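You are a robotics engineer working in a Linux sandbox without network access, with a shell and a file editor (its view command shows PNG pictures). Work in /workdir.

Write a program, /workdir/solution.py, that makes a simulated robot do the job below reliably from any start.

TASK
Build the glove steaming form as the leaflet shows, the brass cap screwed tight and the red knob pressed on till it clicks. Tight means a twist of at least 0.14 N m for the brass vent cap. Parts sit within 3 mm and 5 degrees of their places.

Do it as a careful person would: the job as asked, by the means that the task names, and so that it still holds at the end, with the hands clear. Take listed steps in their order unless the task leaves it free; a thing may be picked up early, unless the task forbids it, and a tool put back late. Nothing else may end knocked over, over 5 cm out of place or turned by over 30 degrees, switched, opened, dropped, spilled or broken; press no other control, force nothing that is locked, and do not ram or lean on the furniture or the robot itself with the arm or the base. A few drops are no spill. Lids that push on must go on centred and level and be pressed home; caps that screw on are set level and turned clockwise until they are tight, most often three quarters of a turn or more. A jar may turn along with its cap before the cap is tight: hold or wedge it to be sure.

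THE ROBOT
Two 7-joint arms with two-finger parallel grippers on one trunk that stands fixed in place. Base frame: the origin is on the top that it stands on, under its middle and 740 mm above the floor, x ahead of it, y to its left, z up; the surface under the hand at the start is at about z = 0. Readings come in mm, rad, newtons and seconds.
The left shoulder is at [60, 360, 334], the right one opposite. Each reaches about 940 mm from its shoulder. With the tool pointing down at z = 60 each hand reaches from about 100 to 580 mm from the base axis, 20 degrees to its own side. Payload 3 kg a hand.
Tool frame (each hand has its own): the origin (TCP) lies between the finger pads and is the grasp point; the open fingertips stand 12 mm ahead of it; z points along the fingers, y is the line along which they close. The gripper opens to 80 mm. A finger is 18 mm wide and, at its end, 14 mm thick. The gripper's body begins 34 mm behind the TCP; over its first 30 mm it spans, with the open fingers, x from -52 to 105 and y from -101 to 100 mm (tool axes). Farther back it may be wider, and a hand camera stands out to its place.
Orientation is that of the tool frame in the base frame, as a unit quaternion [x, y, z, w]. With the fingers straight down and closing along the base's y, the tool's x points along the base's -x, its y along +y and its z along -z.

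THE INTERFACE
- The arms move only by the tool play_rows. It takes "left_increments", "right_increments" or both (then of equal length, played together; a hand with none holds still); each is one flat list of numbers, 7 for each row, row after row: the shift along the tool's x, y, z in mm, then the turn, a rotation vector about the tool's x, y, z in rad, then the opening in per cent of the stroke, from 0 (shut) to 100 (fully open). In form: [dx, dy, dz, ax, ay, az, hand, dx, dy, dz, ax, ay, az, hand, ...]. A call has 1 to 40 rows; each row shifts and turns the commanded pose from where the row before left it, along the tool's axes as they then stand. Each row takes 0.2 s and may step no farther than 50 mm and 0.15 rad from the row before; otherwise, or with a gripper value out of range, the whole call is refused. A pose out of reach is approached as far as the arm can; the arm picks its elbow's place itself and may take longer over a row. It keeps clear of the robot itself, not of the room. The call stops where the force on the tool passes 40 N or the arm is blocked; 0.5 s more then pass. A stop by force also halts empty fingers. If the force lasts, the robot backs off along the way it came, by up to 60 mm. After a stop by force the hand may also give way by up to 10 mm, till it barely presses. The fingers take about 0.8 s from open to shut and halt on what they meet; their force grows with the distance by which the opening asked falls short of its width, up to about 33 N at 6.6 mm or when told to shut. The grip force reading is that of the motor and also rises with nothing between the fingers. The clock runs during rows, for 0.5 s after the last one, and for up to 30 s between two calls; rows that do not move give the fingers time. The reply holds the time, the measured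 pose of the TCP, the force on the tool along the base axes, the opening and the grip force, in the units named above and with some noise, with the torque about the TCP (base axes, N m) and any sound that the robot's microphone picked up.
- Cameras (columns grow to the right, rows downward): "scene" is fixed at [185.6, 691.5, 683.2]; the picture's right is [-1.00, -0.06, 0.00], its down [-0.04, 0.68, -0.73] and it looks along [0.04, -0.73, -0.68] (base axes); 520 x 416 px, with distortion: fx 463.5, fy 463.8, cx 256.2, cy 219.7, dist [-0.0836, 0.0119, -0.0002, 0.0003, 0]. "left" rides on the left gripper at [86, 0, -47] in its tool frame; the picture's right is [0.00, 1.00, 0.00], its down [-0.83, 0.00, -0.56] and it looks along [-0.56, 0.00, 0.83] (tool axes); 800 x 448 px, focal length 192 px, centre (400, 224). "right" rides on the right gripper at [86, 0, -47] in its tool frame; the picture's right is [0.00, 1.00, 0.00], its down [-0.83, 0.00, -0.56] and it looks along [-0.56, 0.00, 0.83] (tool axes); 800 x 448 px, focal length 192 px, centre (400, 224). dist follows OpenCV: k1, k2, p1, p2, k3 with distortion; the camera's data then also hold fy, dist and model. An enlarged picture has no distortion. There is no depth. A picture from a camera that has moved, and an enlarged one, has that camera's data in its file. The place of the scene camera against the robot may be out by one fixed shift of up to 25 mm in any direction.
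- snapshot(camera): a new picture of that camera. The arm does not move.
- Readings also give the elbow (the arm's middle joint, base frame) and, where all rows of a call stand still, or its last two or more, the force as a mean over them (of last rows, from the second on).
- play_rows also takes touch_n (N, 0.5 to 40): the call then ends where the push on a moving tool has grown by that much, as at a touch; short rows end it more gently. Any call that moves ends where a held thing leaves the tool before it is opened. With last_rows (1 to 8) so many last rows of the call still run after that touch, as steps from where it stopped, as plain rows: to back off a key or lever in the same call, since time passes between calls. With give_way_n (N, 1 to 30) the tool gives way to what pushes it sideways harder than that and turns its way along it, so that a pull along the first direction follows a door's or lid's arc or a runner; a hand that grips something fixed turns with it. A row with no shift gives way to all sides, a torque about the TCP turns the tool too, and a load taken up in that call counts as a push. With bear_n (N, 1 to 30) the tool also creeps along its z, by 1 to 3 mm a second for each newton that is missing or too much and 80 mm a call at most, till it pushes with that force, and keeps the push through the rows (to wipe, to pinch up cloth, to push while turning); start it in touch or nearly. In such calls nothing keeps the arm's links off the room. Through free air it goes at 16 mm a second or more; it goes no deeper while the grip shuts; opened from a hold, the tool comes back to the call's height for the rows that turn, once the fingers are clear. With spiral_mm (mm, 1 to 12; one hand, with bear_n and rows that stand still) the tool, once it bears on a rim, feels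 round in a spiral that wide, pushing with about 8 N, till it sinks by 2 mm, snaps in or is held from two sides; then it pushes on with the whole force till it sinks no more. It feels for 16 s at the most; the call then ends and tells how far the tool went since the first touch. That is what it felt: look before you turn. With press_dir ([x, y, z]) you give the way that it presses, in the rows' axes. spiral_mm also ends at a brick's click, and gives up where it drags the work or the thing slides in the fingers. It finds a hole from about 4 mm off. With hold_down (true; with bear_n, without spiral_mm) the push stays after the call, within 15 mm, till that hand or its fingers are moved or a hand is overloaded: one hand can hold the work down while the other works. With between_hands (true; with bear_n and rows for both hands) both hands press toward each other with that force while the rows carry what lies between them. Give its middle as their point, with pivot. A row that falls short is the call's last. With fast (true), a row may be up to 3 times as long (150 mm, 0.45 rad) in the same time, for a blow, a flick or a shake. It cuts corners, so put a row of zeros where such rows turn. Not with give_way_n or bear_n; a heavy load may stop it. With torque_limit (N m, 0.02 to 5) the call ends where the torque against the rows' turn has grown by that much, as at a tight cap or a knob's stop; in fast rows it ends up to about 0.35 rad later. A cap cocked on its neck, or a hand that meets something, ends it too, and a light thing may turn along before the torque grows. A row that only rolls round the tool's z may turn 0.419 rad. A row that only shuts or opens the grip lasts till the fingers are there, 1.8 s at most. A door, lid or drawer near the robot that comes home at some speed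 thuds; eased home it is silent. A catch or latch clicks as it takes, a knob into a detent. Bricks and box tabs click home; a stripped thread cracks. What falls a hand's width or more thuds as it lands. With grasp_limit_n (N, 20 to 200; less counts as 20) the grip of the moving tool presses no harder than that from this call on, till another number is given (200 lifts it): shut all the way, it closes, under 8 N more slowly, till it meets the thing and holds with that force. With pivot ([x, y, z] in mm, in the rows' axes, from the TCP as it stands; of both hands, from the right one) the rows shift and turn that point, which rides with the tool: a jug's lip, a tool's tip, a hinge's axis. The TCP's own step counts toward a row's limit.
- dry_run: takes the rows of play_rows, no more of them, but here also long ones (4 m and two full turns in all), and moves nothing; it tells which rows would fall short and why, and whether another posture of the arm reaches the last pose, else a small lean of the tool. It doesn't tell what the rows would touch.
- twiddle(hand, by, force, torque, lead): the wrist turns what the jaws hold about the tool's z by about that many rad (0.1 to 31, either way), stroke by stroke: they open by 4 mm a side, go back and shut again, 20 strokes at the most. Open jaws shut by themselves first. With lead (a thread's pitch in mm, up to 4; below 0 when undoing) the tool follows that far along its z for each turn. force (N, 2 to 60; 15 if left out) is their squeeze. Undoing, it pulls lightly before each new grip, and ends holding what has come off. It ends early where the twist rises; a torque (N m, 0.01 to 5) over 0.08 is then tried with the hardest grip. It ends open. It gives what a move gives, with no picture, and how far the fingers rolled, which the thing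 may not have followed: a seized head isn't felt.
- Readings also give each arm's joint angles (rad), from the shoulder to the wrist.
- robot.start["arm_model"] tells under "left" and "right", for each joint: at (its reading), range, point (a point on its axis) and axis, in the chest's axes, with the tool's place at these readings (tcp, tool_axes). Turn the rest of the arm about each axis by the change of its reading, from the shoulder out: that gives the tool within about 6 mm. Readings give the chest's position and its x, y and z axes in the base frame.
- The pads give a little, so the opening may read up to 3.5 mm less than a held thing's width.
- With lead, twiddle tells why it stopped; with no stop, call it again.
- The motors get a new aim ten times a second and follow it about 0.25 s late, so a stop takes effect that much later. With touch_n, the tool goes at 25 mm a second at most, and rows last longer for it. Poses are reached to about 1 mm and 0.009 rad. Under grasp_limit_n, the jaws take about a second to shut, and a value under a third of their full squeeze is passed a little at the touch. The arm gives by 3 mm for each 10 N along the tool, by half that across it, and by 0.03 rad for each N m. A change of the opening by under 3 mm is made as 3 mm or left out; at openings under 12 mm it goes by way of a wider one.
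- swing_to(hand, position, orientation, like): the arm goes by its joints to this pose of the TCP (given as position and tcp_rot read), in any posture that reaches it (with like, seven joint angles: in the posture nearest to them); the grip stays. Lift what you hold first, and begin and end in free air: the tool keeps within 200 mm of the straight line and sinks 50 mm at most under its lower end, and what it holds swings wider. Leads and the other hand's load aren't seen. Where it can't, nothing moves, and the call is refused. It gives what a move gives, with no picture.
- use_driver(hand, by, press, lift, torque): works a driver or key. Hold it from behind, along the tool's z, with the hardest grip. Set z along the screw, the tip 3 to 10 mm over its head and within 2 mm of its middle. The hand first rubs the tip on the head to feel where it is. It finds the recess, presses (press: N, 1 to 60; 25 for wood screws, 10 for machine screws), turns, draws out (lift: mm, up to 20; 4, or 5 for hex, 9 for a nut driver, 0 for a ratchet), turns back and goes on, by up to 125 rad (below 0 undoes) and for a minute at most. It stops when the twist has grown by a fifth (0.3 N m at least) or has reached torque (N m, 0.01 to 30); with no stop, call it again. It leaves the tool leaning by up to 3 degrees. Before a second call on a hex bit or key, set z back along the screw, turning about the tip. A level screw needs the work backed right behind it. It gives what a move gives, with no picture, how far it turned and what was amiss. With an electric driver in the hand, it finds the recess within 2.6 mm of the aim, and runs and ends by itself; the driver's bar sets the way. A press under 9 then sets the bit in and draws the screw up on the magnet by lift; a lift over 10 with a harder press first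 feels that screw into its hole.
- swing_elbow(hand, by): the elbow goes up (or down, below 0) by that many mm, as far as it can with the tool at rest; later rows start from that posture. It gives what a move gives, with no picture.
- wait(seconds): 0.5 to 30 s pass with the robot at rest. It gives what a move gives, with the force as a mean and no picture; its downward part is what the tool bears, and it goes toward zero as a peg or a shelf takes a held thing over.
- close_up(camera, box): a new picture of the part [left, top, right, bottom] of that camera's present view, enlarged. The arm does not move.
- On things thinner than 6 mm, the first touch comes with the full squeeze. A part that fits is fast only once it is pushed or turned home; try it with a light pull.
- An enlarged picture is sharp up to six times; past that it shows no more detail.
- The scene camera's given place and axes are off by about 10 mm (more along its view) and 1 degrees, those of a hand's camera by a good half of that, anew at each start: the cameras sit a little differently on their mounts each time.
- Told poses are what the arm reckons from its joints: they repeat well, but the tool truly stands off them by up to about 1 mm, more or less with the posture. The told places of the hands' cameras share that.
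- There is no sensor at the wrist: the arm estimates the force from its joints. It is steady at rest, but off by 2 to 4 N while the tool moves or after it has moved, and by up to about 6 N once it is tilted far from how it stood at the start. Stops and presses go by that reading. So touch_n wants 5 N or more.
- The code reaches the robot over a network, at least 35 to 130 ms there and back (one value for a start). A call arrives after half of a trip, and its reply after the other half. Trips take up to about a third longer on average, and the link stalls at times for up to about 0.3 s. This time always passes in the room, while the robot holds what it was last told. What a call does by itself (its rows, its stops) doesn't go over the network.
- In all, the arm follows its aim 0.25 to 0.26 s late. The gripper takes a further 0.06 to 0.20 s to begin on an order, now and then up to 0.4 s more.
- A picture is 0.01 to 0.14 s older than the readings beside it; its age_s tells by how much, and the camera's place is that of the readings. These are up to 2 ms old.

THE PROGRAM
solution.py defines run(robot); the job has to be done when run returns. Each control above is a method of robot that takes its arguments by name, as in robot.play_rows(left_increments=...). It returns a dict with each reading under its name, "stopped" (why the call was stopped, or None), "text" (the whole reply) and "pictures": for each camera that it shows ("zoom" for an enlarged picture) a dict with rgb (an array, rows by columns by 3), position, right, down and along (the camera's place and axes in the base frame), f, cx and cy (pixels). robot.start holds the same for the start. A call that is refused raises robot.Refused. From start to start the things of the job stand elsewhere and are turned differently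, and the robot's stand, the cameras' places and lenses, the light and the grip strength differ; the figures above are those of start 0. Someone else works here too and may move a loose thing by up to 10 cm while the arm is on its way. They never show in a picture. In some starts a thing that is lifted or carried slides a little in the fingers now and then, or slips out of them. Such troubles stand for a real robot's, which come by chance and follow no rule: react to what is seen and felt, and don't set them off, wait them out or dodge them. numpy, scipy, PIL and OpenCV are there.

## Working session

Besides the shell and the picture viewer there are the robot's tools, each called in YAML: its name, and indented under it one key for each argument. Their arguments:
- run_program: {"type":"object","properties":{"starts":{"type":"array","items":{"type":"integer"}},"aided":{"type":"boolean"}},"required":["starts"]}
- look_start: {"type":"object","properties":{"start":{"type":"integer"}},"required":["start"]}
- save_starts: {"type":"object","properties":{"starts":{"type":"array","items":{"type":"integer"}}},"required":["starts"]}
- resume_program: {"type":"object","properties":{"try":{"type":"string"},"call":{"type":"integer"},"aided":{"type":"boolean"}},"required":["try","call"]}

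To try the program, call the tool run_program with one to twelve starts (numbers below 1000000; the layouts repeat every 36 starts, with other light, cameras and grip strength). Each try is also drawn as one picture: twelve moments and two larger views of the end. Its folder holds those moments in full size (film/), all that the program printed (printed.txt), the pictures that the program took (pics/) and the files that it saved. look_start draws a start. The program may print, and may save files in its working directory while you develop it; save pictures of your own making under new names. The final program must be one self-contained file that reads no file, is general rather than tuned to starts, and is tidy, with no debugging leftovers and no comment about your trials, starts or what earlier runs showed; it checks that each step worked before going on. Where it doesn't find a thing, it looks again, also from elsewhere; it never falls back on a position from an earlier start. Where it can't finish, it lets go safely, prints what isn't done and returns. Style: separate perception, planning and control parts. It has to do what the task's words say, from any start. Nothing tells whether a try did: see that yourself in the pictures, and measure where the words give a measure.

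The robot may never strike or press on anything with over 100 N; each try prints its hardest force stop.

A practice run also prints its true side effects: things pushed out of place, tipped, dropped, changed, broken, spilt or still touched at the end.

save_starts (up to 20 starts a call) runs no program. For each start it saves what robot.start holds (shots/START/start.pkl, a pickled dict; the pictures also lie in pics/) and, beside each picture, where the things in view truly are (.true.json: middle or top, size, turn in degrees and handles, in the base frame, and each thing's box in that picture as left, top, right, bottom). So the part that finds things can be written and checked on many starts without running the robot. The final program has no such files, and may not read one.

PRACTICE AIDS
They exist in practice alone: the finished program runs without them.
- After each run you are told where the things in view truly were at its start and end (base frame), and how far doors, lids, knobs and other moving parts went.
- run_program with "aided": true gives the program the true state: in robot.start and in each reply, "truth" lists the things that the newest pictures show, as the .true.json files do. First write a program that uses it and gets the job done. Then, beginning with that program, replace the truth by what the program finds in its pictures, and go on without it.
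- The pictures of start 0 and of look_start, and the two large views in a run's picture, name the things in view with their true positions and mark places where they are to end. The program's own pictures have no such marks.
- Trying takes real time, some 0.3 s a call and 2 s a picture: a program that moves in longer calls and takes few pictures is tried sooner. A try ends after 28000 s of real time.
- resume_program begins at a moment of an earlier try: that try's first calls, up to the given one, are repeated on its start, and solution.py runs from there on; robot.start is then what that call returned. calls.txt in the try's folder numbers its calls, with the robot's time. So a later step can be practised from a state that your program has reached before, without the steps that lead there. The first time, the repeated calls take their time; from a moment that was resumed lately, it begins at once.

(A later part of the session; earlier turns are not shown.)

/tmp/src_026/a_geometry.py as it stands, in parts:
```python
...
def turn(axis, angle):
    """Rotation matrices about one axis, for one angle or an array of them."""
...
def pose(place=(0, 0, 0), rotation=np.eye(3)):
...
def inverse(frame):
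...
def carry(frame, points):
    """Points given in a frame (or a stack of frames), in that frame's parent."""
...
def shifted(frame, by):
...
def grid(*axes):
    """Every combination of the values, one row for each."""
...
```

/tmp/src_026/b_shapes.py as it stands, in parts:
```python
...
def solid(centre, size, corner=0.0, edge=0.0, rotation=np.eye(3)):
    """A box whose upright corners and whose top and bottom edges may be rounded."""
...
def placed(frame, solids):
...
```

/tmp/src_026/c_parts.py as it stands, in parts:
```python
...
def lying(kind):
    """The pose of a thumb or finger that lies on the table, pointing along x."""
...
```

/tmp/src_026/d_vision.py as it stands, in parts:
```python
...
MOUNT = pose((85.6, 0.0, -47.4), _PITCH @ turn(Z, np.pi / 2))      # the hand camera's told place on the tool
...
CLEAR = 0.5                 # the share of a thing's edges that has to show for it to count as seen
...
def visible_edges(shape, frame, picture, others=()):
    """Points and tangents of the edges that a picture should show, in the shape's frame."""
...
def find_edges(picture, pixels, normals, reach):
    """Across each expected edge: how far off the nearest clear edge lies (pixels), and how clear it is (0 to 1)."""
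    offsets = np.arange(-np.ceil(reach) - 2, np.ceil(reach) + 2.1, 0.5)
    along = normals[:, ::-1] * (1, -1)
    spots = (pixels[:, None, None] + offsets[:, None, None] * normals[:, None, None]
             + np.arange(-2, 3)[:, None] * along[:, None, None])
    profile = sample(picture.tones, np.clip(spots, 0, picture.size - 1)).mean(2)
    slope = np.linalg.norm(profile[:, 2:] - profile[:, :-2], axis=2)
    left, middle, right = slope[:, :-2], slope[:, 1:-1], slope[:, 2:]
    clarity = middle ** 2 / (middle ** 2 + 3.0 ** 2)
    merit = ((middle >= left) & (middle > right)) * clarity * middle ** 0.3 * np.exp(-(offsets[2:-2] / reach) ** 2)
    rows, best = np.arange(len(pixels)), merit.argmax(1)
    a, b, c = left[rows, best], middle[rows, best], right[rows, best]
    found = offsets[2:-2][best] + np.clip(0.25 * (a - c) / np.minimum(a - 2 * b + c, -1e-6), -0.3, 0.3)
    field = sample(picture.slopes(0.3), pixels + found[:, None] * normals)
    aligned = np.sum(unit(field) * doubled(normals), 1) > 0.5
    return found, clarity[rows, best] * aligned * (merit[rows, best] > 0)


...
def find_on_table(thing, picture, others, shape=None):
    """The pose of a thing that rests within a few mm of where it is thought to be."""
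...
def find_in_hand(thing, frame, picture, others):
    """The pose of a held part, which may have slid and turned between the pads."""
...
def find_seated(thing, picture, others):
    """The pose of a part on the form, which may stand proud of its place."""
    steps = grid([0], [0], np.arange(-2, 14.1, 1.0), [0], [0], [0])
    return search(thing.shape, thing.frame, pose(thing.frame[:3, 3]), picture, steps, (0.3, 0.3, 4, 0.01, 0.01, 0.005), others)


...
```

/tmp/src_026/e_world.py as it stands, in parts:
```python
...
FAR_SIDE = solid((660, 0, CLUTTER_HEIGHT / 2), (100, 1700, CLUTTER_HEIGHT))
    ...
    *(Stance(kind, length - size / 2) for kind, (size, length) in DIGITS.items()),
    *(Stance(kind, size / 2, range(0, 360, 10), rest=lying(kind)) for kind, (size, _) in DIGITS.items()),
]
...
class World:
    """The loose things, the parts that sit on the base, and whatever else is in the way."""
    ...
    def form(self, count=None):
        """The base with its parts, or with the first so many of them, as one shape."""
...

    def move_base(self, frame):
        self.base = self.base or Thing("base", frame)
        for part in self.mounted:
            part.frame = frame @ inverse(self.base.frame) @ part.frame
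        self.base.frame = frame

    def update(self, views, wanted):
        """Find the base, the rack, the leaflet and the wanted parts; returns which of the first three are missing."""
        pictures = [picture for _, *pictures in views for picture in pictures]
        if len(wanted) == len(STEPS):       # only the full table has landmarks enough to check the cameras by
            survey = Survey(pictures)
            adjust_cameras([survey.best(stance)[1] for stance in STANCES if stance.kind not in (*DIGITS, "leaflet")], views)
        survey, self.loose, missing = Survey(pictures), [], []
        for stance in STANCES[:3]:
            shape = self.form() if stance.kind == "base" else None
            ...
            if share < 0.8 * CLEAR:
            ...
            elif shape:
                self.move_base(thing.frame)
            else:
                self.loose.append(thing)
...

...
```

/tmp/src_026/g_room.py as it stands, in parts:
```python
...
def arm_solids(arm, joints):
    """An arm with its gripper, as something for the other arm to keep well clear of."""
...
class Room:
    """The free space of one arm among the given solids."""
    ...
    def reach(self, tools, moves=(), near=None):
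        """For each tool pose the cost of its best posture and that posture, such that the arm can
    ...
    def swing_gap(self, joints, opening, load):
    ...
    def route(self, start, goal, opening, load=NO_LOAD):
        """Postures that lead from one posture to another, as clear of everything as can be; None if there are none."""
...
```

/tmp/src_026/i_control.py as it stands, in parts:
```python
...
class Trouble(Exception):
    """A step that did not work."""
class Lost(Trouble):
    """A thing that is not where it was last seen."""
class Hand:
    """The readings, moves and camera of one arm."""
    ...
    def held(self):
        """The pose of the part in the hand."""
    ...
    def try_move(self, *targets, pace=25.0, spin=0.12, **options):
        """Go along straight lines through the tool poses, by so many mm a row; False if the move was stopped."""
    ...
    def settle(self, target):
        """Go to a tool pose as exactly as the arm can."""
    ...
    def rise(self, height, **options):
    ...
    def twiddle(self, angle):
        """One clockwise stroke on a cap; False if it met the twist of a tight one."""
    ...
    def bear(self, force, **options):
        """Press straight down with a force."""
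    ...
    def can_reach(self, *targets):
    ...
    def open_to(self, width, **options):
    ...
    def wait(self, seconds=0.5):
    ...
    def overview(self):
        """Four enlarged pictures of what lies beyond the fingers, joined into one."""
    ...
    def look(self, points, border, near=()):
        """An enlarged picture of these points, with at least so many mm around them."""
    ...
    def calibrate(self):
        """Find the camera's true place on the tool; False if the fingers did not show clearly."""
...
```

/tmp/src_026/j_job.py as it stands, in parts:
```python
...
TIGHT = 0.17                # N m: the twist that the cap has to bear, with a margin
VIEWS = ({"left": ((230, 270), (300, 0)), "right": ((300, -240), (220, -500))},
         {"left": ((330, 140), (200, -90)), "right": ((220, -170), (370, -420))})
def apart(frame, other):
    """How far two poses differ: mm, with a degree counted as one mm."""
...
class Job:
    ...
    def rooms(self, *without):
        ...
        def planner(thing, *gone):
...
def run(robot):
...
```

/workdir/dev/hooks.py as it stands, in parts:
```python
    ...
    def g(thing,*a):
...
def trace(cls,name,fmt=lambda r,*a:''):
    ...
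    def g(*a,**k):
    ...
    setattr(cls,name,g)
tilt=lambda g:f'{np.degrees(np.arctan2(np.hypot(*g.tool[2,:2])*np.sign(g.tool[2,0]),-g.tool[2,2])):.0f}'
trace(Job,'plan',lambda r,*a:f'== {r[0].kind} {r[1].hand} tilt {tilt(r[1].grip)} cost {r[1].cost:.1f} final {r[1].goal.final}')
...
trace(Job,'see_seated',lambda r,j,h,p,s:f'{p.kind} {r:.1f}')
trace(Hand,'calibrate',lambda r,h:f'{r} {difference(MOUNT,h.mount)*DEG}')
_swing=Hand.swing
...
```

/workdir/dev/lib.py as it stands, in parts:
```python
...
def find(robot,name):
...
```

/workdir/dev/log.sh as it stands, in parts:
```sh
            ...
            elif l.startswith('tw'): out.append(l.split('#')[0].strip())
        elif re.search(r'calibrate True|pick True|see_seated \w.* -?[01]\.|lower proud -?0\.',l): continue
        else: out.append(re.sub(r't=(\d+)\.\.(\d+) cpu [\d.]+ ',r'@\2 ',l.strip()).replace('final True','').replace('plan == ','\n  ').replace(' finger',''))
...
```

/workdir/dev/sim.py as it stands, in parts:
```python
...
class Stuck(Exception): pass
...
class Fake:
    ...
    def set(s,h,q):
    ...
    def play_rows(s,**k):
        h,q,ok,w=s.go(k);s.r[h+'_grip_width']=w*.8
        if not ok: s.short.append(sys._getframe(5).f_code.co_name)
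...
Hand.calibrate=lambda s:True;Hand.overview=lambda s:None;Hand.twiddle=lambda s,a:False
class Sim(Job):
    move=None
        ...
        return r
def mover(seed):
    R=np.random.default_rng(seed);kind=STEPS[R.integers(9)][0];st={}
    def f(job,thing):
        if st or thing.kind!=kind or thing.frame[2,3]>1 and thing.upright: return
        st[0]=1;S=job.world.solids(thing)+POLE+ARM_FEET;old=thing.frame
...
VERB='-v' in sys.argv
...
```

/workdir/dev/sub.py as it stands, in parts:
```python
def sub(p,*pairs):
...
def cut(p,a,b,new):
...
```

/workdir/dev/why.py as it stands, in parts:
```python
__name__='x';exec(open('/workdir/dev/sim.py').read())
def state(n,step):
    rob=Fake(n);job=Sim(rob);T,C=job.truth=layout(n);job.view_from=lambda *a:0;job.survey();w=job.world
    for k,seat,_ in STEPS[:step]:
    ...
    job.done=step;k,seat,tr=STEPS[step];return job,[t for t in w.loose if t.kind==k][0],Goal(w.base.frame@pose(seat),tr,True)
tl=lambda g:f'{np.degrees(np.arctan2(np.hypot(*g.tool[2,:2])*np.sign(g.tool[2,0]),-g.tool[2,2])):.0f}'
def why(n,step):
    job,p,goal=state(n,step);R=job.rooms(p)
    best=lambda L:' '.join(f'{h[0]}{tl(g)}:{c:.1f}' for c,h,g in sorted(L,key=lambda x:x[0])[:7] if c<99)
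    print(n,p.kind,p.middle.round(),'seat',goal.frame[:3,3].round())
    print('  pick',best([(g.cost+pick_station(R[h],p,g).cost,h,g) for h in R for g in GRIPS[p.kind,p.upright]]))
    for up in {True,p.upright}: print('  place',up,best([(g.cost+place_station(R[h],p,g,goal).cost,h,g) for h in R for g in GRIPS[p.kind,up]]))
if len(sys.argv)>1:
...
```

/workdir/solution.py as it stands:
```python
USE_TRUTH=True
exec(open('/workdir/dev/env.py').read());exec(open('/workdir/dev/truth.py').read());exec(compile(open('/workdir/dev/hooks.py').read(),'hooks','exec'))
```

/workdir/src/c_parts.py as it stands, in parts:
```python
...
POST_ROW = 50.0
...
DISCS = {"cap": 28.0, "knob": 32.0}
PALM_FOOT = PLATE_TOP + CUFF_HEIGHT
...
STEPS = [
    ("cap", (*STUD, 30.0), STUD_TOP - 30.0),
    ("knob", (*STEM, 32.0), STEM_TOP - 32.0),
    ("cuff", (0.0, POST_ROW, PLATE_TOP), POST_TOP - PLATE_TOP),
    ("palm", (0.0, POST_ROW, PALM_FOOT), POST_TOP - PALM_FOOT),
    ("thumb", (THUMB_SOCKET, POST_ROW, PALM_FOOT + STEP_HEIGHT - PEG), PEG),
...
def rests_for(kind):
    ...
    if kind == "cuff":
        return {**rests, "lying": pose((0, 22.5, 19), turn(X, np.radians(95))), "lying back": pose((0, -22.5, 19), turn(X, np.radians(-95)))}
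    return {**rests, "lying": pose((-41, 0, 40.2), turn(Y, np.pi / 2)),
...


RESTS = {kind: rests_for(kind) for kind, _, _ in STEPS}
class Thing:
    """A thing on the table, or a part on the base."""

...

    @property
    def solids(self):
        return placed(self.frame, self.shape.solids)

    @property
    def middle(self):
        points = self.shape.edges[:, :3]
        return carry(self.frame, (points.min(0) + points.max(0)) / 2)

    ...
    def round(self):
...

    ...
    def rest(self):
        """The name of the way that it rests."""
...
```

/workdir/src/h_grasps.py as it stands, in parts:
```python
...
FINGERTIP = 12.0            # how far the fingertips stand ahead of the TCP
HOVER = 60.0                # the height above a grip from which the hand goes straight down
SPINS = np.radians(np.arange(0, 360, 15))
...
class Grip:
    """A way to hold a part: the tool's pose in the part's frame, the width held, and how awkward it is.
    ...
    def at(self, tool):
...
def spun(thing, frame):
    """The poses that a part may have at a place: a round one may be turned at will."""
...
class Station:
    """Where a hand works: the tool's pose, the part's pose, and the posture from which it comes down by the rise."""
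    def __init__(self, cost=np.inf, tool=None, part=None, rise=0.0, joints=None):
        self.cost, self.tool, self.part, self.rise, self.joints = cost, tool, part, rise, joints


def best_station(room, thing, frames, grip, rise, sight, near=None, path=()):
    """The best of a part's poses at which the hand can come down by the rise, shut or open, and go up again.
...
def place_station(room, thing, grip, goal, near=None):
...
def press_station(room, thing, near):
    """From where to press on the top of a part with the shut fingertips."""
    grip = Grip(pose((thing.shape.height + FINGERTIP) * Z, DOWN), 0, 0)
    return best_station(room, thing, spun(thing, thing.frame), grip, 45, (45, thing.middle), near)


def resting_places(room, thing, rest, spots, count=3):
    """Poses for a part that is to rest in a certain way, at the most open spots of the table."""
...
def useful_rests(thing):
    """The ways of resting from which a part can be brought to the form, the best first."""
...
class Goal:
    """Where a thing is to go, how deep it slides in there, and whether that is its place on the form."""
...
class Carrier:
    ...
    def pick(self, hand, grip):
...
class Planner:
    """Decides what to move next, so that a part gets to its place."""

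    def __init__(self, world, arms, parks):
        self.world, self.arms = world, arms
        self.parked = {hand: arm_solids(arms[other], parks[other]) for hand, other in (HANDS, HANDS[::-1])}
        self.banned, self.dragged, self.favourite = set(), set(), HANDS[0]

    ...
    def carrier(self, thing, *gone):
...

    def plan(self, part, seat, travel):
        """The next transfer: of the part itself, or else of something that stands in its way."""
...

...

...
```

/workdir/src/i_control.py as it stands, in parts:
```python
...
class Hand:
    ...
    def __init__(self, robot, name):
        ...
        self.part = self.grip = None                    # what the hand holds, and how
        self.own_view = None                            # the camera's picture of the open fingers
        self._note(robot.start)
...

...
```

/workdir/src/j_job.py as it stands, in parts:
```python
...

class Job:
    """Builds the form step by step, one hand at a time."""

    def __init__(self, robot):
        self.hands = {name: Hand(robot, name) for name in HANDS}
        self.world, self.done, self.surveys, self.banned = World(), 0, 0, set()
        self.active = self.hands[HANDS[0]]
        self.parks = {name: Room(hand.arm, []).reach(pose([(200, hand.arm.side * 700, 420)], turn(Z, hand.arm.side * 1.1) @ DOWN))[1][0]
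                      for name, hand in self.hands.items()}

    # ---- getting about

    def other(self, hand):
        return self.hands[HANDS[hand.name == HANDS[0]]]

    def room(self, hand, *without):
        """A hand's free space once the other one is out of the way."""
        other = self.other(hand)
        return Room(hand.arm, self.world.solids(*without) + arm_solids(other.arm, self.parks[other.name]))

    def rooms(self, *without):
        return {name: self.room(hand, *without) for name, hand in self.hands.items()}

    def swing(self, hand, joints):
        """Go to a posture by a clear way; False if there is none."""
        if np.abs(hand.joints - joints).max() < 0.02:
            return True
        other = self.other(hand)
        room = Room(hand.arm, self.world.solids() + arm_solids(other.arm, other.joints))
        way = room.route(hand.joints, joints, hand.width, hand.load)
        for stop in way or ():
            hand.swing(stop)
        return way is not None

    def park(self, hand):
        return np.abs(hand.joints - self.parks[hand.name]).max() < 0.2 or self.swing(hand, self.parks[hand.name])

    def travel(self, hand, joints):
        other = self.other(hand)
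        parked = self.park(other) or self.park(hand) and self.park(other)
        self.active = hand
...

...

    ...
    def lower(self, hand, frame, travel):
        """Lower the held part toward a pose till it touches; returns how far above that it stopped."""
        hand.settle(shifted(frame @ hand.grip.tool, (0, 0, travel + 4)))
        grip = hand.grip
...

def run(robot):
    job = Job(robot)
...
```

```bash
cd /workdir; export OMP_NUM_THREADS=1 OPENBLAS_NUM_THREADS=1; cat > /tmp/e.py <<'EOF'
import sys;sys.path.insert(0,'/workdir/dev')
from sub import *
sub('src/c_parts.py','pose((0, 22.5, 19), turn(X, np.radians(95))), "lying back": pose((0, -22.5, 19), turn(X, np.radians(-95)))}','pose((0, 22.5, 20.4), turn(X, 1.693)), "lying back": pose((0, -22.5, 20.4), turn(X, -1.693))}')
sub('src/e_world.py','rest=lying(kind)','rest=RESTS[kind]["lying"]','''    def move_base(self, frame):
        self.base = self.base or Thing("base", frame)
        for part in self.mounted:
            part.frame = frame @ inverse(self.base.frame) @ part.frame
        self.base.frame = frame
''','''    def move(self, thing, frame):
        """Note a thing's new pose; the base takes its parts along."""
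        for part in self.mounted if thing is self.base else ():
            part.frame = frame @ inverse(thing.frame) @ part.frame
        thing.frame = frame
''','''                self.move_base(thing.frame)
''','''                self.base = self.base or thing
                self.move(self.base, thing.frame)
''','''None, None

    def solids''','''None, None
        self.fallen = set()         # the kinds of part that may rest in any way, and on the base's plate too

    def solids''')
sub('src/h_grasps.py','grip = Grip(pose((thing.shape.height + FINGERTIP) * Z, DOWN), 0, 0)\n    return best_station(room, thing, spun(thing, thing.frame), grip, 45, (45, thing.middle), near)',
'''opening = 18.0 * (thing.kind == "cuff")         # astride the posts
    grip = Grip(pose((thing.shape.height + FINGERTIP) * Z, DOWN), opening, opening)
    station = best_station(room, thing, thing.frame @ pose(rotation=turn(Z, SPINS)), grip, 45, (45, thing.middle), near)
    station.opening = opening
    return station''','with the shut fingertips','with the fingertips',
'''        self.cost, self.tool, self.part, self.rise, self.joints = cost, tool, part, rise, joints
''','''        self.cost, self.tool, self.part, self.rise, self.joints = cost, tool, part, rise, joints
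        self.stroke = self.opening = 0.0            # for turning, and for pressing
''','''    def __init__(self, world, arms, parks):
        self.world, self.arms = world, arms
        self.parked = {hand: arm_solids(arms[other], parks[other]) for hand, other in (HANDS, HANDS[::-1])}
''','''    def __init__(self, world, arms):
        self.world, self.arms = world, arms
        self.parks = {hand: Room(arm, []).reach(pose([(200, arm.side * 700, 420)], turn(Z, arm.side * 1.1) @ DOWN))[1][0]
                      for hand, arm in arms.items()}
        self.parked = {hand: arm_solids(arms[other], self.parks[other]) for hand, other in (HANDS, HANDS[::-1])}
''','''    def plan(self, part, seat, travel):''','''    def viewpoint(self, hand, x, y):
        """The posture with a hand's camera high over a place, looking at the table's middle strip."""
        pitch = np.arcsin(-MOUNT[0, 2]) - np.arctan2(370 - x, 470)
        tools = pose((x, y, 470), turn(Z, np.radians([0, -15, 15])) @ turn(Y, pitch) @ DOWN) @ pose(-MOUNT[:3, 3])
        costs, joints = self.room(hand).reach(tools)
        return joints[np.argmin(costs + (0, 1, 1))]

    def put_down(self, hand, part, grip, near, goal=None):
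        """The station at which a held part can be set on the table: at a goal, or else anywhere."""
        room, rests = self.room(hand), useful_rests(part) + ["lying"] * (not part.upright)
        goals = [goal] * bool(goal) + [Goal(frame) for rest in rests for frame in resting_places(room, part, rest, self.world.spots)]
        best = Station()
        for goal in goals:
            if best.cost > 6:
                best = min(best, place_station(room, part, grip, goal, near), key=lambda station: station.cost)
        return best

    def plan(self, part, seat, travel):''')
sub('src/i_control.py','''        self.own_view = None ''','''        self.tries = 0                                  # how often it has tried to mount the part with this grip
        self.own_view = None ''')
cut('src/j_job.py','class Job:','def run(robot)','''class Job:
    """Builds the form step by step, one hand at a time."""

    def __init__(self, robot):
        self.hands = {name: Hand(robot, name) for name in HANDS}
        self.world, self.done, self.surveys, self.lost = World(), 0, 0, True
        self.planner = Planner(self.world, {name: hand.arm for name, hand in self.hands.items()})
        self.active = self.hands[HANDS[0]]

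    # ---- getting about

    def other(self, hand):
        return self.hands[HANDS[hand.name == HANDS[0]]]

    def swing(self, hand, joints):
        """Go to a posture by a clear way; False if there is none."""
        if np.abs(hand.joints - joints).max() < 0.02:
            return True
        other = self.other(hand)
        room = Room(hand.arm, self.world.solids() + arm_solids(other.arm, other.joints))
        way = room.route(hand.joints, joints, hand.width, hand.load)
        for stop in way or ():
            hand.swing(stop)
        return way is not None

    def park(self, hand):
        joints = self.planner.parks[hand.name]
        return np.abs(hand.joints - joints).max() < 0.2 or self.swing(hand, joints)

    def travel(self, hand, joints):
        other = self.other(hand)
        parked = self.park(other) or self.park(hand) and self.park(other)
        self.active, self.planner.favourite = hand, hand.name
        if not (parked and self.swing(hand, joints)):
            raise Trouble(f"there is no clear way for the {hand.name} arm")

    # ---- looking

    def prepare(self):
        """Lift the hands over the leaflet and find their cameras' true places."""
        for hand in self.hands.values():
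            hand.order = 100.0
            hand.rise(max(0.0, 400 - hand.tool[2, 3]))
        for hand in self.hands.values():
            for _ in range(4):
                if hand.calibrate():
                    break
                hand.move(hand.tool @ pose(rotation=turn(Z, 0.4 * hand.arm.side)))
            else:
                raise Trouble(f"the {hand.name} camera does not show its fingers")

    def survey(self):
        """Look over the whole table, from other places than the last time."""
        views, places = {}, VIEWS[self.surveys % len(VIEWS)]
        self.surveys += 1
        for hand in (self.active, self.other(self.active)):
            hand.own_view.frame = hand.own_view.tool @ hand.mount
            views[hand] = [hand.own_view]
            for x, y in places[hand.name]:
                self.travel(hand, self.planner.viewpoint(hand.name, x, y))
                views[hand].append(hand.overview())
        wanted = [kind for kind, _, _ in STEPS[len(self.world.mounted):]]
        for hand in self.hands.values():
            if hand.part:
                wanted.remove(hand.part.kind)
        missing = self.world.update(list(views.values()), wanted)
        if missing:
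            raise Lost(f"the {missing[0]} was not found")
        for hand in views:
            hand.mount = hand.own_view.mount
        self.lost = False

    def see(self, hand, thing):
        """Look closely at a thing on the table."""
        if thing is self.world.base:
            return self.see_form(hand, (0, POST_ROW, PALM_FOOT))
        picture = hand.look(carry(thing.frame, thing.shape.edges[:, :3]), 16, hand.jaws)
        found = find_on_table(thing, picture, self.world.solids(thing))
        if found.share < CLEAR:
            raise Lost(f"the {thing.kind} is not where it was")
        thing.frame = found.frame

    def see_form(self, hand, seat):
        """Look closely at the form around one place on it, or at all of it if little shows there."""
        world, shape = self.world, self.world.form(self.done)
        unsure = [each for part in world.mounted[self.done:] for rise in (0, 10) for each in placed(pose(rise * Z), part.solids)]
        hiding = hand.holding + unsure + world.solids(world.base, *world.mounted)
        for span in (40, 110):
            picture = hand.look(carry(world.base.frame, seat + grid((-span, span), (-span, span), (0, 30))), 14, hand.jaws)
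            found = find_on_table(world.base, picture, hiding, shape)
            if found.share > 0.8 * CLEAR and found.count > 35:
                return world.move(world.base, found.frame)
        if len(visible_edges(shape, world.base.frame, picture, hiding)[0]) > 60:
            raise Lost("the base is not where it was")

    def see_held(self, hand):
        """Check that the hand still holds its part, and find out how."""
        part = hand.part
        if not hand.has_part:
            raise Lost(f"the {part.kind} is not in the fingers")
        picture = hand.look(carry(hand.held, part.shape.edges[:, :3]), 12)
        found = find_in_hand(part, hand.held, picture, hand.jaws + self.world.solids())
        if found.share > 0.8 * CLEAR:
            hand.grip = hand.grip.at(inverse(found.frame) @ picture.tool)

    def see_seated(self, part, seat):
        """How far a part on the form stands proud of its place; infinite if that does not show from here."""
        hand = self.active
        if np.linalg.norm(hand.tool[:3, 3] - part.middle) > 170:
            return np.inf
        hand.open_to(80)
        self.see_form(hand, seat)
        picture = hand.look(carry(part.frame, part.shape.edges[:, :3]), 16)
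        found = find_seated(part, picture, hand.jaws + self.world.solids(part))
        step = found.frame[:3, 3] - part.frame[:3, 3]
        return step[2] if found.share > CLEAR and np.linalg.norm(step[:2]) < 2.5 else np.inf

    # ---- handling a part

    def let_go(self, hand):
        hand.open_to(min(hand.grip.width + 12, hand.grip.opening))
        hand.part = hand.grip = None

    def grasp(self, plan):
        """Shut the fingers on a thing; False if it stands otherwise than planned for. A way that fails is not tried again."""
        hand, thing, grip, planned = self.hands[plan.hand], plan.thing, plan.grip, plan.thing.frame
        self.planner.banned.add((hand.name, grip))
        hand.open_to(80)
        self.travel(hand, plan.pick.joints)
        self.see(hand, thing)
        if apart(planned, thing.frame) > 2.5:
            self.planner.banned.remove((hand.name, grip))
            return False
        tool = thing.frame @ inverse(planned) @ plan.pick.tool
        if not hand.can_reach(shifted(tool, HOVER * Z), tool):
            return False
        hand.open_to(grip.opening)
        hand.move(shifted(tool, (HOVER - 5) * Z))
        if not hand.try_move(shifted(tool, 2 * Z), pace=5.0, touch_n=10):
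            raise Lost(f"something is in the way to the {thing.kind}")
        hand.settle(tool)
        hand.shut()
        for _ in range(2 * (grip.start is not grip.tool)):
            hand.open_to(grip.width + 6)
            hand.shut()
        if not -4.5 < hand.width - grip.width < 3:
            raise Lost(f"the {thing.kind} did not come between the fingers")
        hand.grip = grip.at(grip.tool @ inverse(tool) @ hand.tool)
        self.planner.banned.remove((hand.name, grip))
        return True

    def lift(self, hand, part):
        self.world.loose.remove(part)
        hand.part, hand.tries = part, 0
        hand.rise(HOVER, pace=15.0)

    def drag(self, hand, thing, frame):
        """Drag the gripped base or rack to a pose."""
        self.planner.dragged.add(thing.kind)
        if not hand.try_move(shifted(frame @ hand.grip.tool, (hand.held[2, 3] - frame[2, 3]) * -Z), pace=3.0, spin=0.03):
            raise Lost(f"the {thing.kind} does not slide")
        self.let_go(hand)
        self.world.move(thing, frame)
        hand.rise(HOVER)
        self.lost = True

    def lower(self, hand, frame, travel):
        """Lower the held part toward a pose till it touches; returns how far above that it stopped."""
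        hand.settle(shifted(frame @ hand.grip.tool, (travel + 4) * Z))
        grip = hand.grip
        self.see_held(hand)
        if apart(grip.tool, hand.grip.tool) > 3:
            raise Trouble(f"the {hand.part.kind} slid in the fingers")
        tool = frame @ hand.grip.tool
        hand.settle(shifted(tool, (travel + 3) * Z))
        if hand.try_move(shifted(tool, (travel - 4) * Z), pace=1.0, touch_n=8) and travel:
            hand.try_move(shifted(tool, -4 * Z), pace=2.0, touch_n=8)
        if not hand.has_part:
            raise Lost(f"the {hand.part.kind} left the fingers")
        return hand.held[2, 3] - frame[2, 3]

    def set_aside(self, hand, goal=None):
        """Put the held part down on the table."""
        self.see_held(hand)
        part = hand.part
        station = self.planner.put_down(hand.name, part, hand.grip, hand.joints, goal)
        if station.cost == np.inf:
            raise Trouble(f"there is no place to put the {part.kind} down")
        self.travel(hand, station.joints)
        self.see_held(hand)
        self.lower(hand, station.part, 0.0)
        part.frame = station.part
        self.let_go(hand)
        self.world.loose.append(part)
        hand.rise(station.rise + 15)
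        self.planner.banned.clear()

    def mount(self, hand, seat, travel):
        """Bring the held part onto its post or into its socket; put it down if this grip will not do."""
        self.see_held(hand)
        part, grip, base = hand.part, hand.grip, self.world.base.frame
        station = place_station(self.planner.room(hand.name), part, grip, self.planner.goal(seat, travel), hand.joints)
        hand.tries += 1
        if station.cost == np.inf or hand.tries > 4:
            return self.set_aside(hand)
        self.travel(hand, station.joints)
        self.see_held(hand)
        self.see_form(hand, seat)
        if max(apart(grip.tool, hand.grip.tool), apart(base, self.world.base.frame)) > 3:
            return
        frame = self.world.base.frame @ inverse(base) @ station.part
        proud = self.lower(hand, frame, travel)
        if proud > travel - 2.5:
            hand.bear(10, spiral_mm=3)
            proud = hand.held[2, 3] - frame[2, 3]
        if not hand.has_part or not -3.3 < proud < travel - 2.5:
            raise Trouble(f"the {part.kind} did not go on")
        if proud > 1.5 and part.kind not in DISCS:
            hand.try_move(shifted(frame @ hand.grip.tool, -8 * Z), pace=2.0, touch_n=22)
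        self.let_go(hand)
        part.frame = self.world.base.frame @ pose(seat)
        self.world.mounted.append(part)
        hand.move(shifted(frame @ grip.tool, station.rise * Z))

    # ---- making a part fast

    def hover(self, part, seat, find):
        """Bring a hand over a part on the form, to the station that find gives for its room."""
        choices = [(find(self.planner.room(name, part), part, hand.joints), hand) for name, hand in self.hands.items()]
        station, hand = min(choices, key=lambda choice: choice[0].cost + (choice[1] is not self.active))
        if station.cost == np.inf:
            raise Trouble(f"no hand can get at the {part.kind} on the form")
        before = self.world.base.frame
        hand.open_to(80)
        self.travel(hand, station.joints)
        self.see_form(hand, seat)
        if apart(before, self.world.base.frame) > 3:
            raise Trouble("the base has moved")
        station.tool = self.world.base.frame @ inverse(before) @ station.tool
        return hand, station

    def screw(self, cap, seat):
        """Turn the cap clockwise, stroke by stroke, till it bears the twist."""
        hand, station = self.hover(cap, seat, screw_station)
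        hand.open_to(40)
        hand.move(shifted(station.tool, 25 * Z), shifted(station.tool, 3 * Z), pace=5.0, touch_n=10)
        for turned in np.arange(0, 11 * np.pi, station.stroke):
            start = shifted(station.tool, max(0.0, 3 - 0.2 * turned) * Z)
            hand.move(start)
            if hand.twiddle(station.stroke) and turned < 8.5 * np.pi:
                continue
            hand.move(start)
            if self.bears_twist(hand):
                hand.rise(station.rise)
                return
        raise Trouble("the cap does not get tight")

    def bears_twist(self, hand):
        """Twist the cap with the hardest grip; what the wrist is rid of as the jaws open is the twist that it bore."""
        hand.shut()
        if abs(hand.width - DISCS["cap"] + 1) > 3:
            raise Trouble("the cap is not in the fingers")
        hand.move(hand.tool @ pose(rotation=turn(Z, 0.15)), spin=0.03)
        hand.wait()
        twist = hand.twist
        hand.open_to(40)
        return twist - hand.twist >= TIGHT

    def press(self, part, seat):
        """Feel for a part with the fingertips and, unless it is the cap, press it home.

        Returns how far it then stands proud, and whether it clicked."""
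        hand, station = self.hover(part, seat, press_station)
        hand.open_to(station.opening)
        hand.move(shifted(station.tool, 20 * Z))
        if hand.try_move(shifted(station.tool, -5 * Z), pace=1.5, touch_n=7):
            self.world.mounted.remove(part)
            self.world.fallen.add(part.kind)
            raise Lost(f"the {part.kind} is not on the form")
        heard = hand.heard
        if part.kind != "cap" and not heard:
            hand.bear(29)
            heard = hand.heard
            if not heard and hand.tool[2, 3] - station.tool[2, 3] > 1.5:
                hand.try_move(shifted(hand.tool, -8 * Z), pace=0.7, touch_n=9)
                heard = hand.heard
        proud = hand.tool[2, 3] - station.tool[2, 3]
        hand.try_move(shifted(station.tool, (station.rise + 10) * Z))
        return proud, "snap" in heard or "click" in heard

    def fasten(self, part, seat):
        """Screw or press a part home as it needs, and check by sight or by touch that it is."""
        proud, clicked = np.inf if part.kind == "knob" else self.see_seated(part, seat), False
        if part.kind == "cap":
            if proud == np.inf:
                self.press(part, seat)
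            self.screw(part, seat)
            proud = self.see_seated(part, seat)
        if proud > 2:
            proud, clicked = self.press(part, seat)
        if proud > (3 if clicked else 2):
            raise Trouble(f"the {part.kind} is not home")

    # ---- the steps

    def fetch(self, part, seat, travel):
        """Take up a part, or first move it or something else so that it can be taken."""
        plan = self.planner.plan(part, seat, travel)
        if not plan.hand:
            self.planner.banned.clear()
            raise Lost(f"no hand can get at the {part.kind}")
        if not self.grasp(plan):
            return
        if plan.thing.kind not in RESTS:
            return self.drag(self.active, plan.thing, plan.goal.frame)
        self.lift(self.active, plan.thing)
        if not plan.goal.final:
            self.set_aside(self.active, plan.goal)

    def advance(self):
        """Do the next piece of the present step."""
        kind, seat, travel = STEPS[self.done]
        world, hand = self.world, next((hand for hand in self.hands.values() if hand.part), None)
        part = next((thing for thing in world.loose if thing.kind == kind), None)
        if self.lost:
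            self.survey()
        elif len(world.mounted) > self.done:
            self.fasten(world.mounted[-1], seat)
            self.done += 1
            self.planner.banned.clear()
        elif hand and hand.part.kind == kind:
            self.mount(hand, seat, travel)
        elif hand:
            self.set_aside(hand)
        elif part:
            self.fetch(part, seat, travel)
        else:
            world.fallen.add(kind)
            raise Lost(f"no {kind} was found")

    def back_off(self):
        """After a trouble: note what has left the fingers, and take the active hand straight up, out of the work."""
        for hand in self.hands.values():
            if hand.part and not hand.has_part:
                self.world.fallen.add(hand.part.kind)
                self.let_go(hand)
                self.lost = True
        hand = self.active
        if not hand.part and hand.width > 5 and hand.order == 0:
            hand.open_to(hand.width + 10)
        for _ in range(8):
            if self.planner.room(hand.name).swing_gap(hand.joints[None], hand.width, hand.load)[0] > 15 and hand.tool[2, 3] > 70:
                break
            hand.try_move(shifted(hand.tool, 25 * Z), pace=10.0)

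    def build(self):
        self.prepare()
        for step in range(len(STEPS)):
            troubles = 0
            for _ in range(60):
                try:
                    self.advance()
                except Trouble as trouble:
                    troubles += 1
                    if troubles > 10:
                        raise
                    print(f"Trying again: {trouble}.")
                    self.lost = self.lost or isinstance(trouble, Lost) or troubles % 3 == 0
                    self.back_off()
                if self.done > step:
                    break
            else:
                raise Trouble(f"the {STEPS[step][0]} does not get to its place")

    def finish(self):
        """Put down whatever is still held, and take the hands out of the way."""
        for hand in (self.active, self.other(self.active)):
            try:
                if hand.part:
                    self.set_aside(hand)
                self.park(hand)
            except Trouble as trouble:
                print(f"The {hand.name} hand is not clear: {trouble}.")


''')
sub('src/j_job.py','''shifted(frame @ hand.grip.tool, (hand.held[2, 3] - frame[2, 3]) * -Z)''','frame @ hand.grip.tool')
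sub('src/i_control.py','''    @property
    def load(self):''','''    @property
    def has_part(self):
        """Whether the opening still fits the part that was taken."""
        return -4.5 < self.width - self.grip.width < 3

    @property
    def load(self):''')
sub('src/d_vision.py','(0.3, 0.3, 4, 0.01, 0.01, 0.005)','(0.7, 0.7, 4, 0.015, 0.015, 0.008)')
# dev harnesses
cut('dev/sim.py','class Sim(Job):','def mover(','''tl=lambda g:f'{np.degrees(np.arctan2(np.hypot(*g.tool[2,:2])*np.sign(g.tool[2,0]),-g.tool[2,2])):.0f}'+'*'*(g.start is not g.tool)
_plan=Planner.plan
def plan(s,part,*a):
    r=_plan(s,part,*a)
    if not r.hand: raise Stuck(f'no plan for {part.kind} {part.rest} {part.middle.round()}')
    if r.cost>6 or not r.goal.final or VERB: print(f"{r.thing.kind[:3]}{'' if r.goal.final else '>'}{r.hand[0]}{tl(r.grip)}:{r.cost:.0f}")
    ST['w']=r.grip.width;return r
Planner.plan=plan;ST={}
_shut=Hand.shut
def shut(s,*a): _shut(s);s.width=s.robot.r[s.name+'_grip_width']=ST['w']
Hand.shut=shut;Hand.has_part=True
class Sim(Job):
    move=None
    def survey(s,look=True):
        for hand in (s.active,s.other(s.active))*look:
            for x,y in VIEWS[s.surveys%2][hand.name]: s.travel(hand,s.planner.viewpoint(hand.name,x,y))
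        if not s.surveys:
            T,C=s.truth;w=s.world;w.base=[t for t in T if t.kind=='base'][0];w.loose=[t for t in T if t is not w.base]
            w.clutter=FAR_SIDE+[b for f,h,_,_ in C for b in solid((f[0,3]+20,f[1,3],22.5),(2*(np.abs(f[:3,:3])@h)[0]+50,2*(np.abs(f[:3,:3])@h)[1]+8,45),15)]
            w.spots=grid(np.arange(200,480,20),np.arange(-440,341,20),[15])
        s.surveys+=1;s.lost=False
    def see(s,hand,thing):
        if s.move and s.move(s,thing): raise Lost('moved')
    def see_form(s,*a): pass
    def see_held(s,*a): pass
    def see_seated(s,*a): return np.inf if FEEL else 0
    def lower(s,hand,frame,travel):
        hand.settle(shifted(frame@hand.grip.tool,(0,0,travel+4)));hand.move(frame@hand.grip.tool);return 0
    def bears_twist(s,h): return True
    def press(s,part,seat):
        hand,st=s.hover(part,seat,press_station);hand.move(st.tool);hand.rise(55);return 0,True
FEEL='FEEL' in os.environ
''')
sub('dev/sim.py',"s.r[h+'_grip_width']=w*.8","s.r[h+'_grip_width']=w*.8 if w else s.r[h+'_grip_width']","thing.frame[2,3]>1 and thing.upright: return","thing.frame[2,3]>1 and thing.upright or thing.kind not in RESTS: return")
sub('dev/why.py','job.view_from=lambda *a:0;job.survey()','job.survey(False)','R=job.rooms(p)','R=job.planner.carrier(p).rooms','GRIPS[p.kind,p.upright]','GRIPS[p.kind,p.rest]','{True,p.upright}',"{'upright',p.rest}")
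cut('dev/why.py','tl=lambda','def why','')
cut('dev/hooks.py',"tilt=lambda g","trace(Hand,'calibrate'",'''tilt=lambda g:f'{np.degrees(np.arctan2(np.hypot(*g.tool[2,:2])*np.sign(g.tool[2,0]),-g.tool[2,2])):.0f}'+'*'*(g.start is not g.tool)
trace(Planner,'plan',lambda r,*a:f'== {r.thing.kind} {r.thing.rest.replace("upright","")} {r.hand} tilt {tilt(r.grip)} cost {r.cost:.1f} final {r.goal.final}' if r.hand else 'none')
trace(Job,'grasp',lambda r,j,*a:f'{r} w={j.active.width}');trace(Job,'lower',lambda r,*a:f'proud {r:.1f}');trace(Job,'screw');trace(Job,'press',lambda r,*a:f'{r[0]:.1f} {r[1]}');trace(Job,'survey');trace(Job,'set_aside');trace(Job,'drag')
trace(Job,'see_seated',lambda r,j,p,s:f'{p.kind} {r:.1f}')
''')
sub('dev/log.sh','pick True','grasp True')
EOF
python /tmp/e.py; (python dev/sim.py 15 35 14 >/tmp/a 2>&1 & python dev/sim.py 17 30 13 0; wait; cat /tmp/a) 2>&1 | tail -30
```

```text
17 ok 32s cuf>l45:3 bas>l-30:5 pall-30:8 thur60:7 {'mount'}
30 ok 21s thu>l-60*:8 thur-52:15 
13 ok 13s thu>l-110:6 capl53:7 
0 FAIL cap: no plan for cap upright [ 150. -432.    8.] 20s  
15 FAIL cap: no plan for cap upright [ 176. -365.    8.] 18s  
35 FAIL thumb: no plan for thumb lying [ 390. -215.   11.] 15s  
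14 FAIL thumb: no plan for thumb lying [ 210. -378.   11.] 10s  
```

```bash
cd /workdir && wc -l src/*.py dev/*.py && ls runs | tail -30
```

```text
    84 src/a_geometry.py
   119 src/b_shapes.py
   180 src/c_parts.py
   259 src/d_vision.py
   233 src/e_world.py
   108 src/f_kinematics.py
   223 src/g_room.py
   361 src/h_grasps.py
   161 src/i_control.py
   411 src/j_job.py
    85 dev/bundle.py
    21 dev/env.py
     7 dev/fits.py
    86 dev/hooks.py
    29 dev/lay.py
    78 dev/lib.py
    13 dev/mont.py
    96 dev/sim.py
     7 dev/sub.py
    19 dev/sv.py
    12 dev/t0.py
     7 dev/t1.py
    26 dev/t_base.py
    25 dev/t_cal.py
    12 dev/t_cal2.py
    18 dev/t_cal3.py
    14 dev/t_cal4.py
     5 dev/t_cal5.py
    12 dev/t_draw.py
    24 dev/t_fing.py
    14 dev/t_g.py
    11 dev/t_gs.py
    15 dev/t_gs2.py
     2 dev/t_hold.py
    21 dev/t_kin.py
    10 dev/t_lf.py
    10 dev/t_ov.py
    11 dev/t_ov2.py
    16 dev/t_ov3.py
    52 dev/t_parts.py
    21 dev/t_plan.py
    22 dev/t_plan2.py
     9 dev/t_rng.py
    12 dev/t_self.py
     7 dev/t_sv0.py
    25 dev/t_up.py
    10 dev/top.py
    11 dev/tri.py
    10 dev/truth.py
    14 dev/why.py
    75 dev/xp.py
  3113 total
019_start12
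019_start2
019_start8
020_start12
021_start13
021_start2
021_start5
022_start2
023_start5
024_start0
024_start1
024_start3
024_start4
024_start6
024_start7
024_start8
024_start9
025_start9
026_start10
026_start11
026_start12
026_start13
026_start14
026_start15
026_start16
026_start17
026_start18
026_start19
026_start20
026_start21
```

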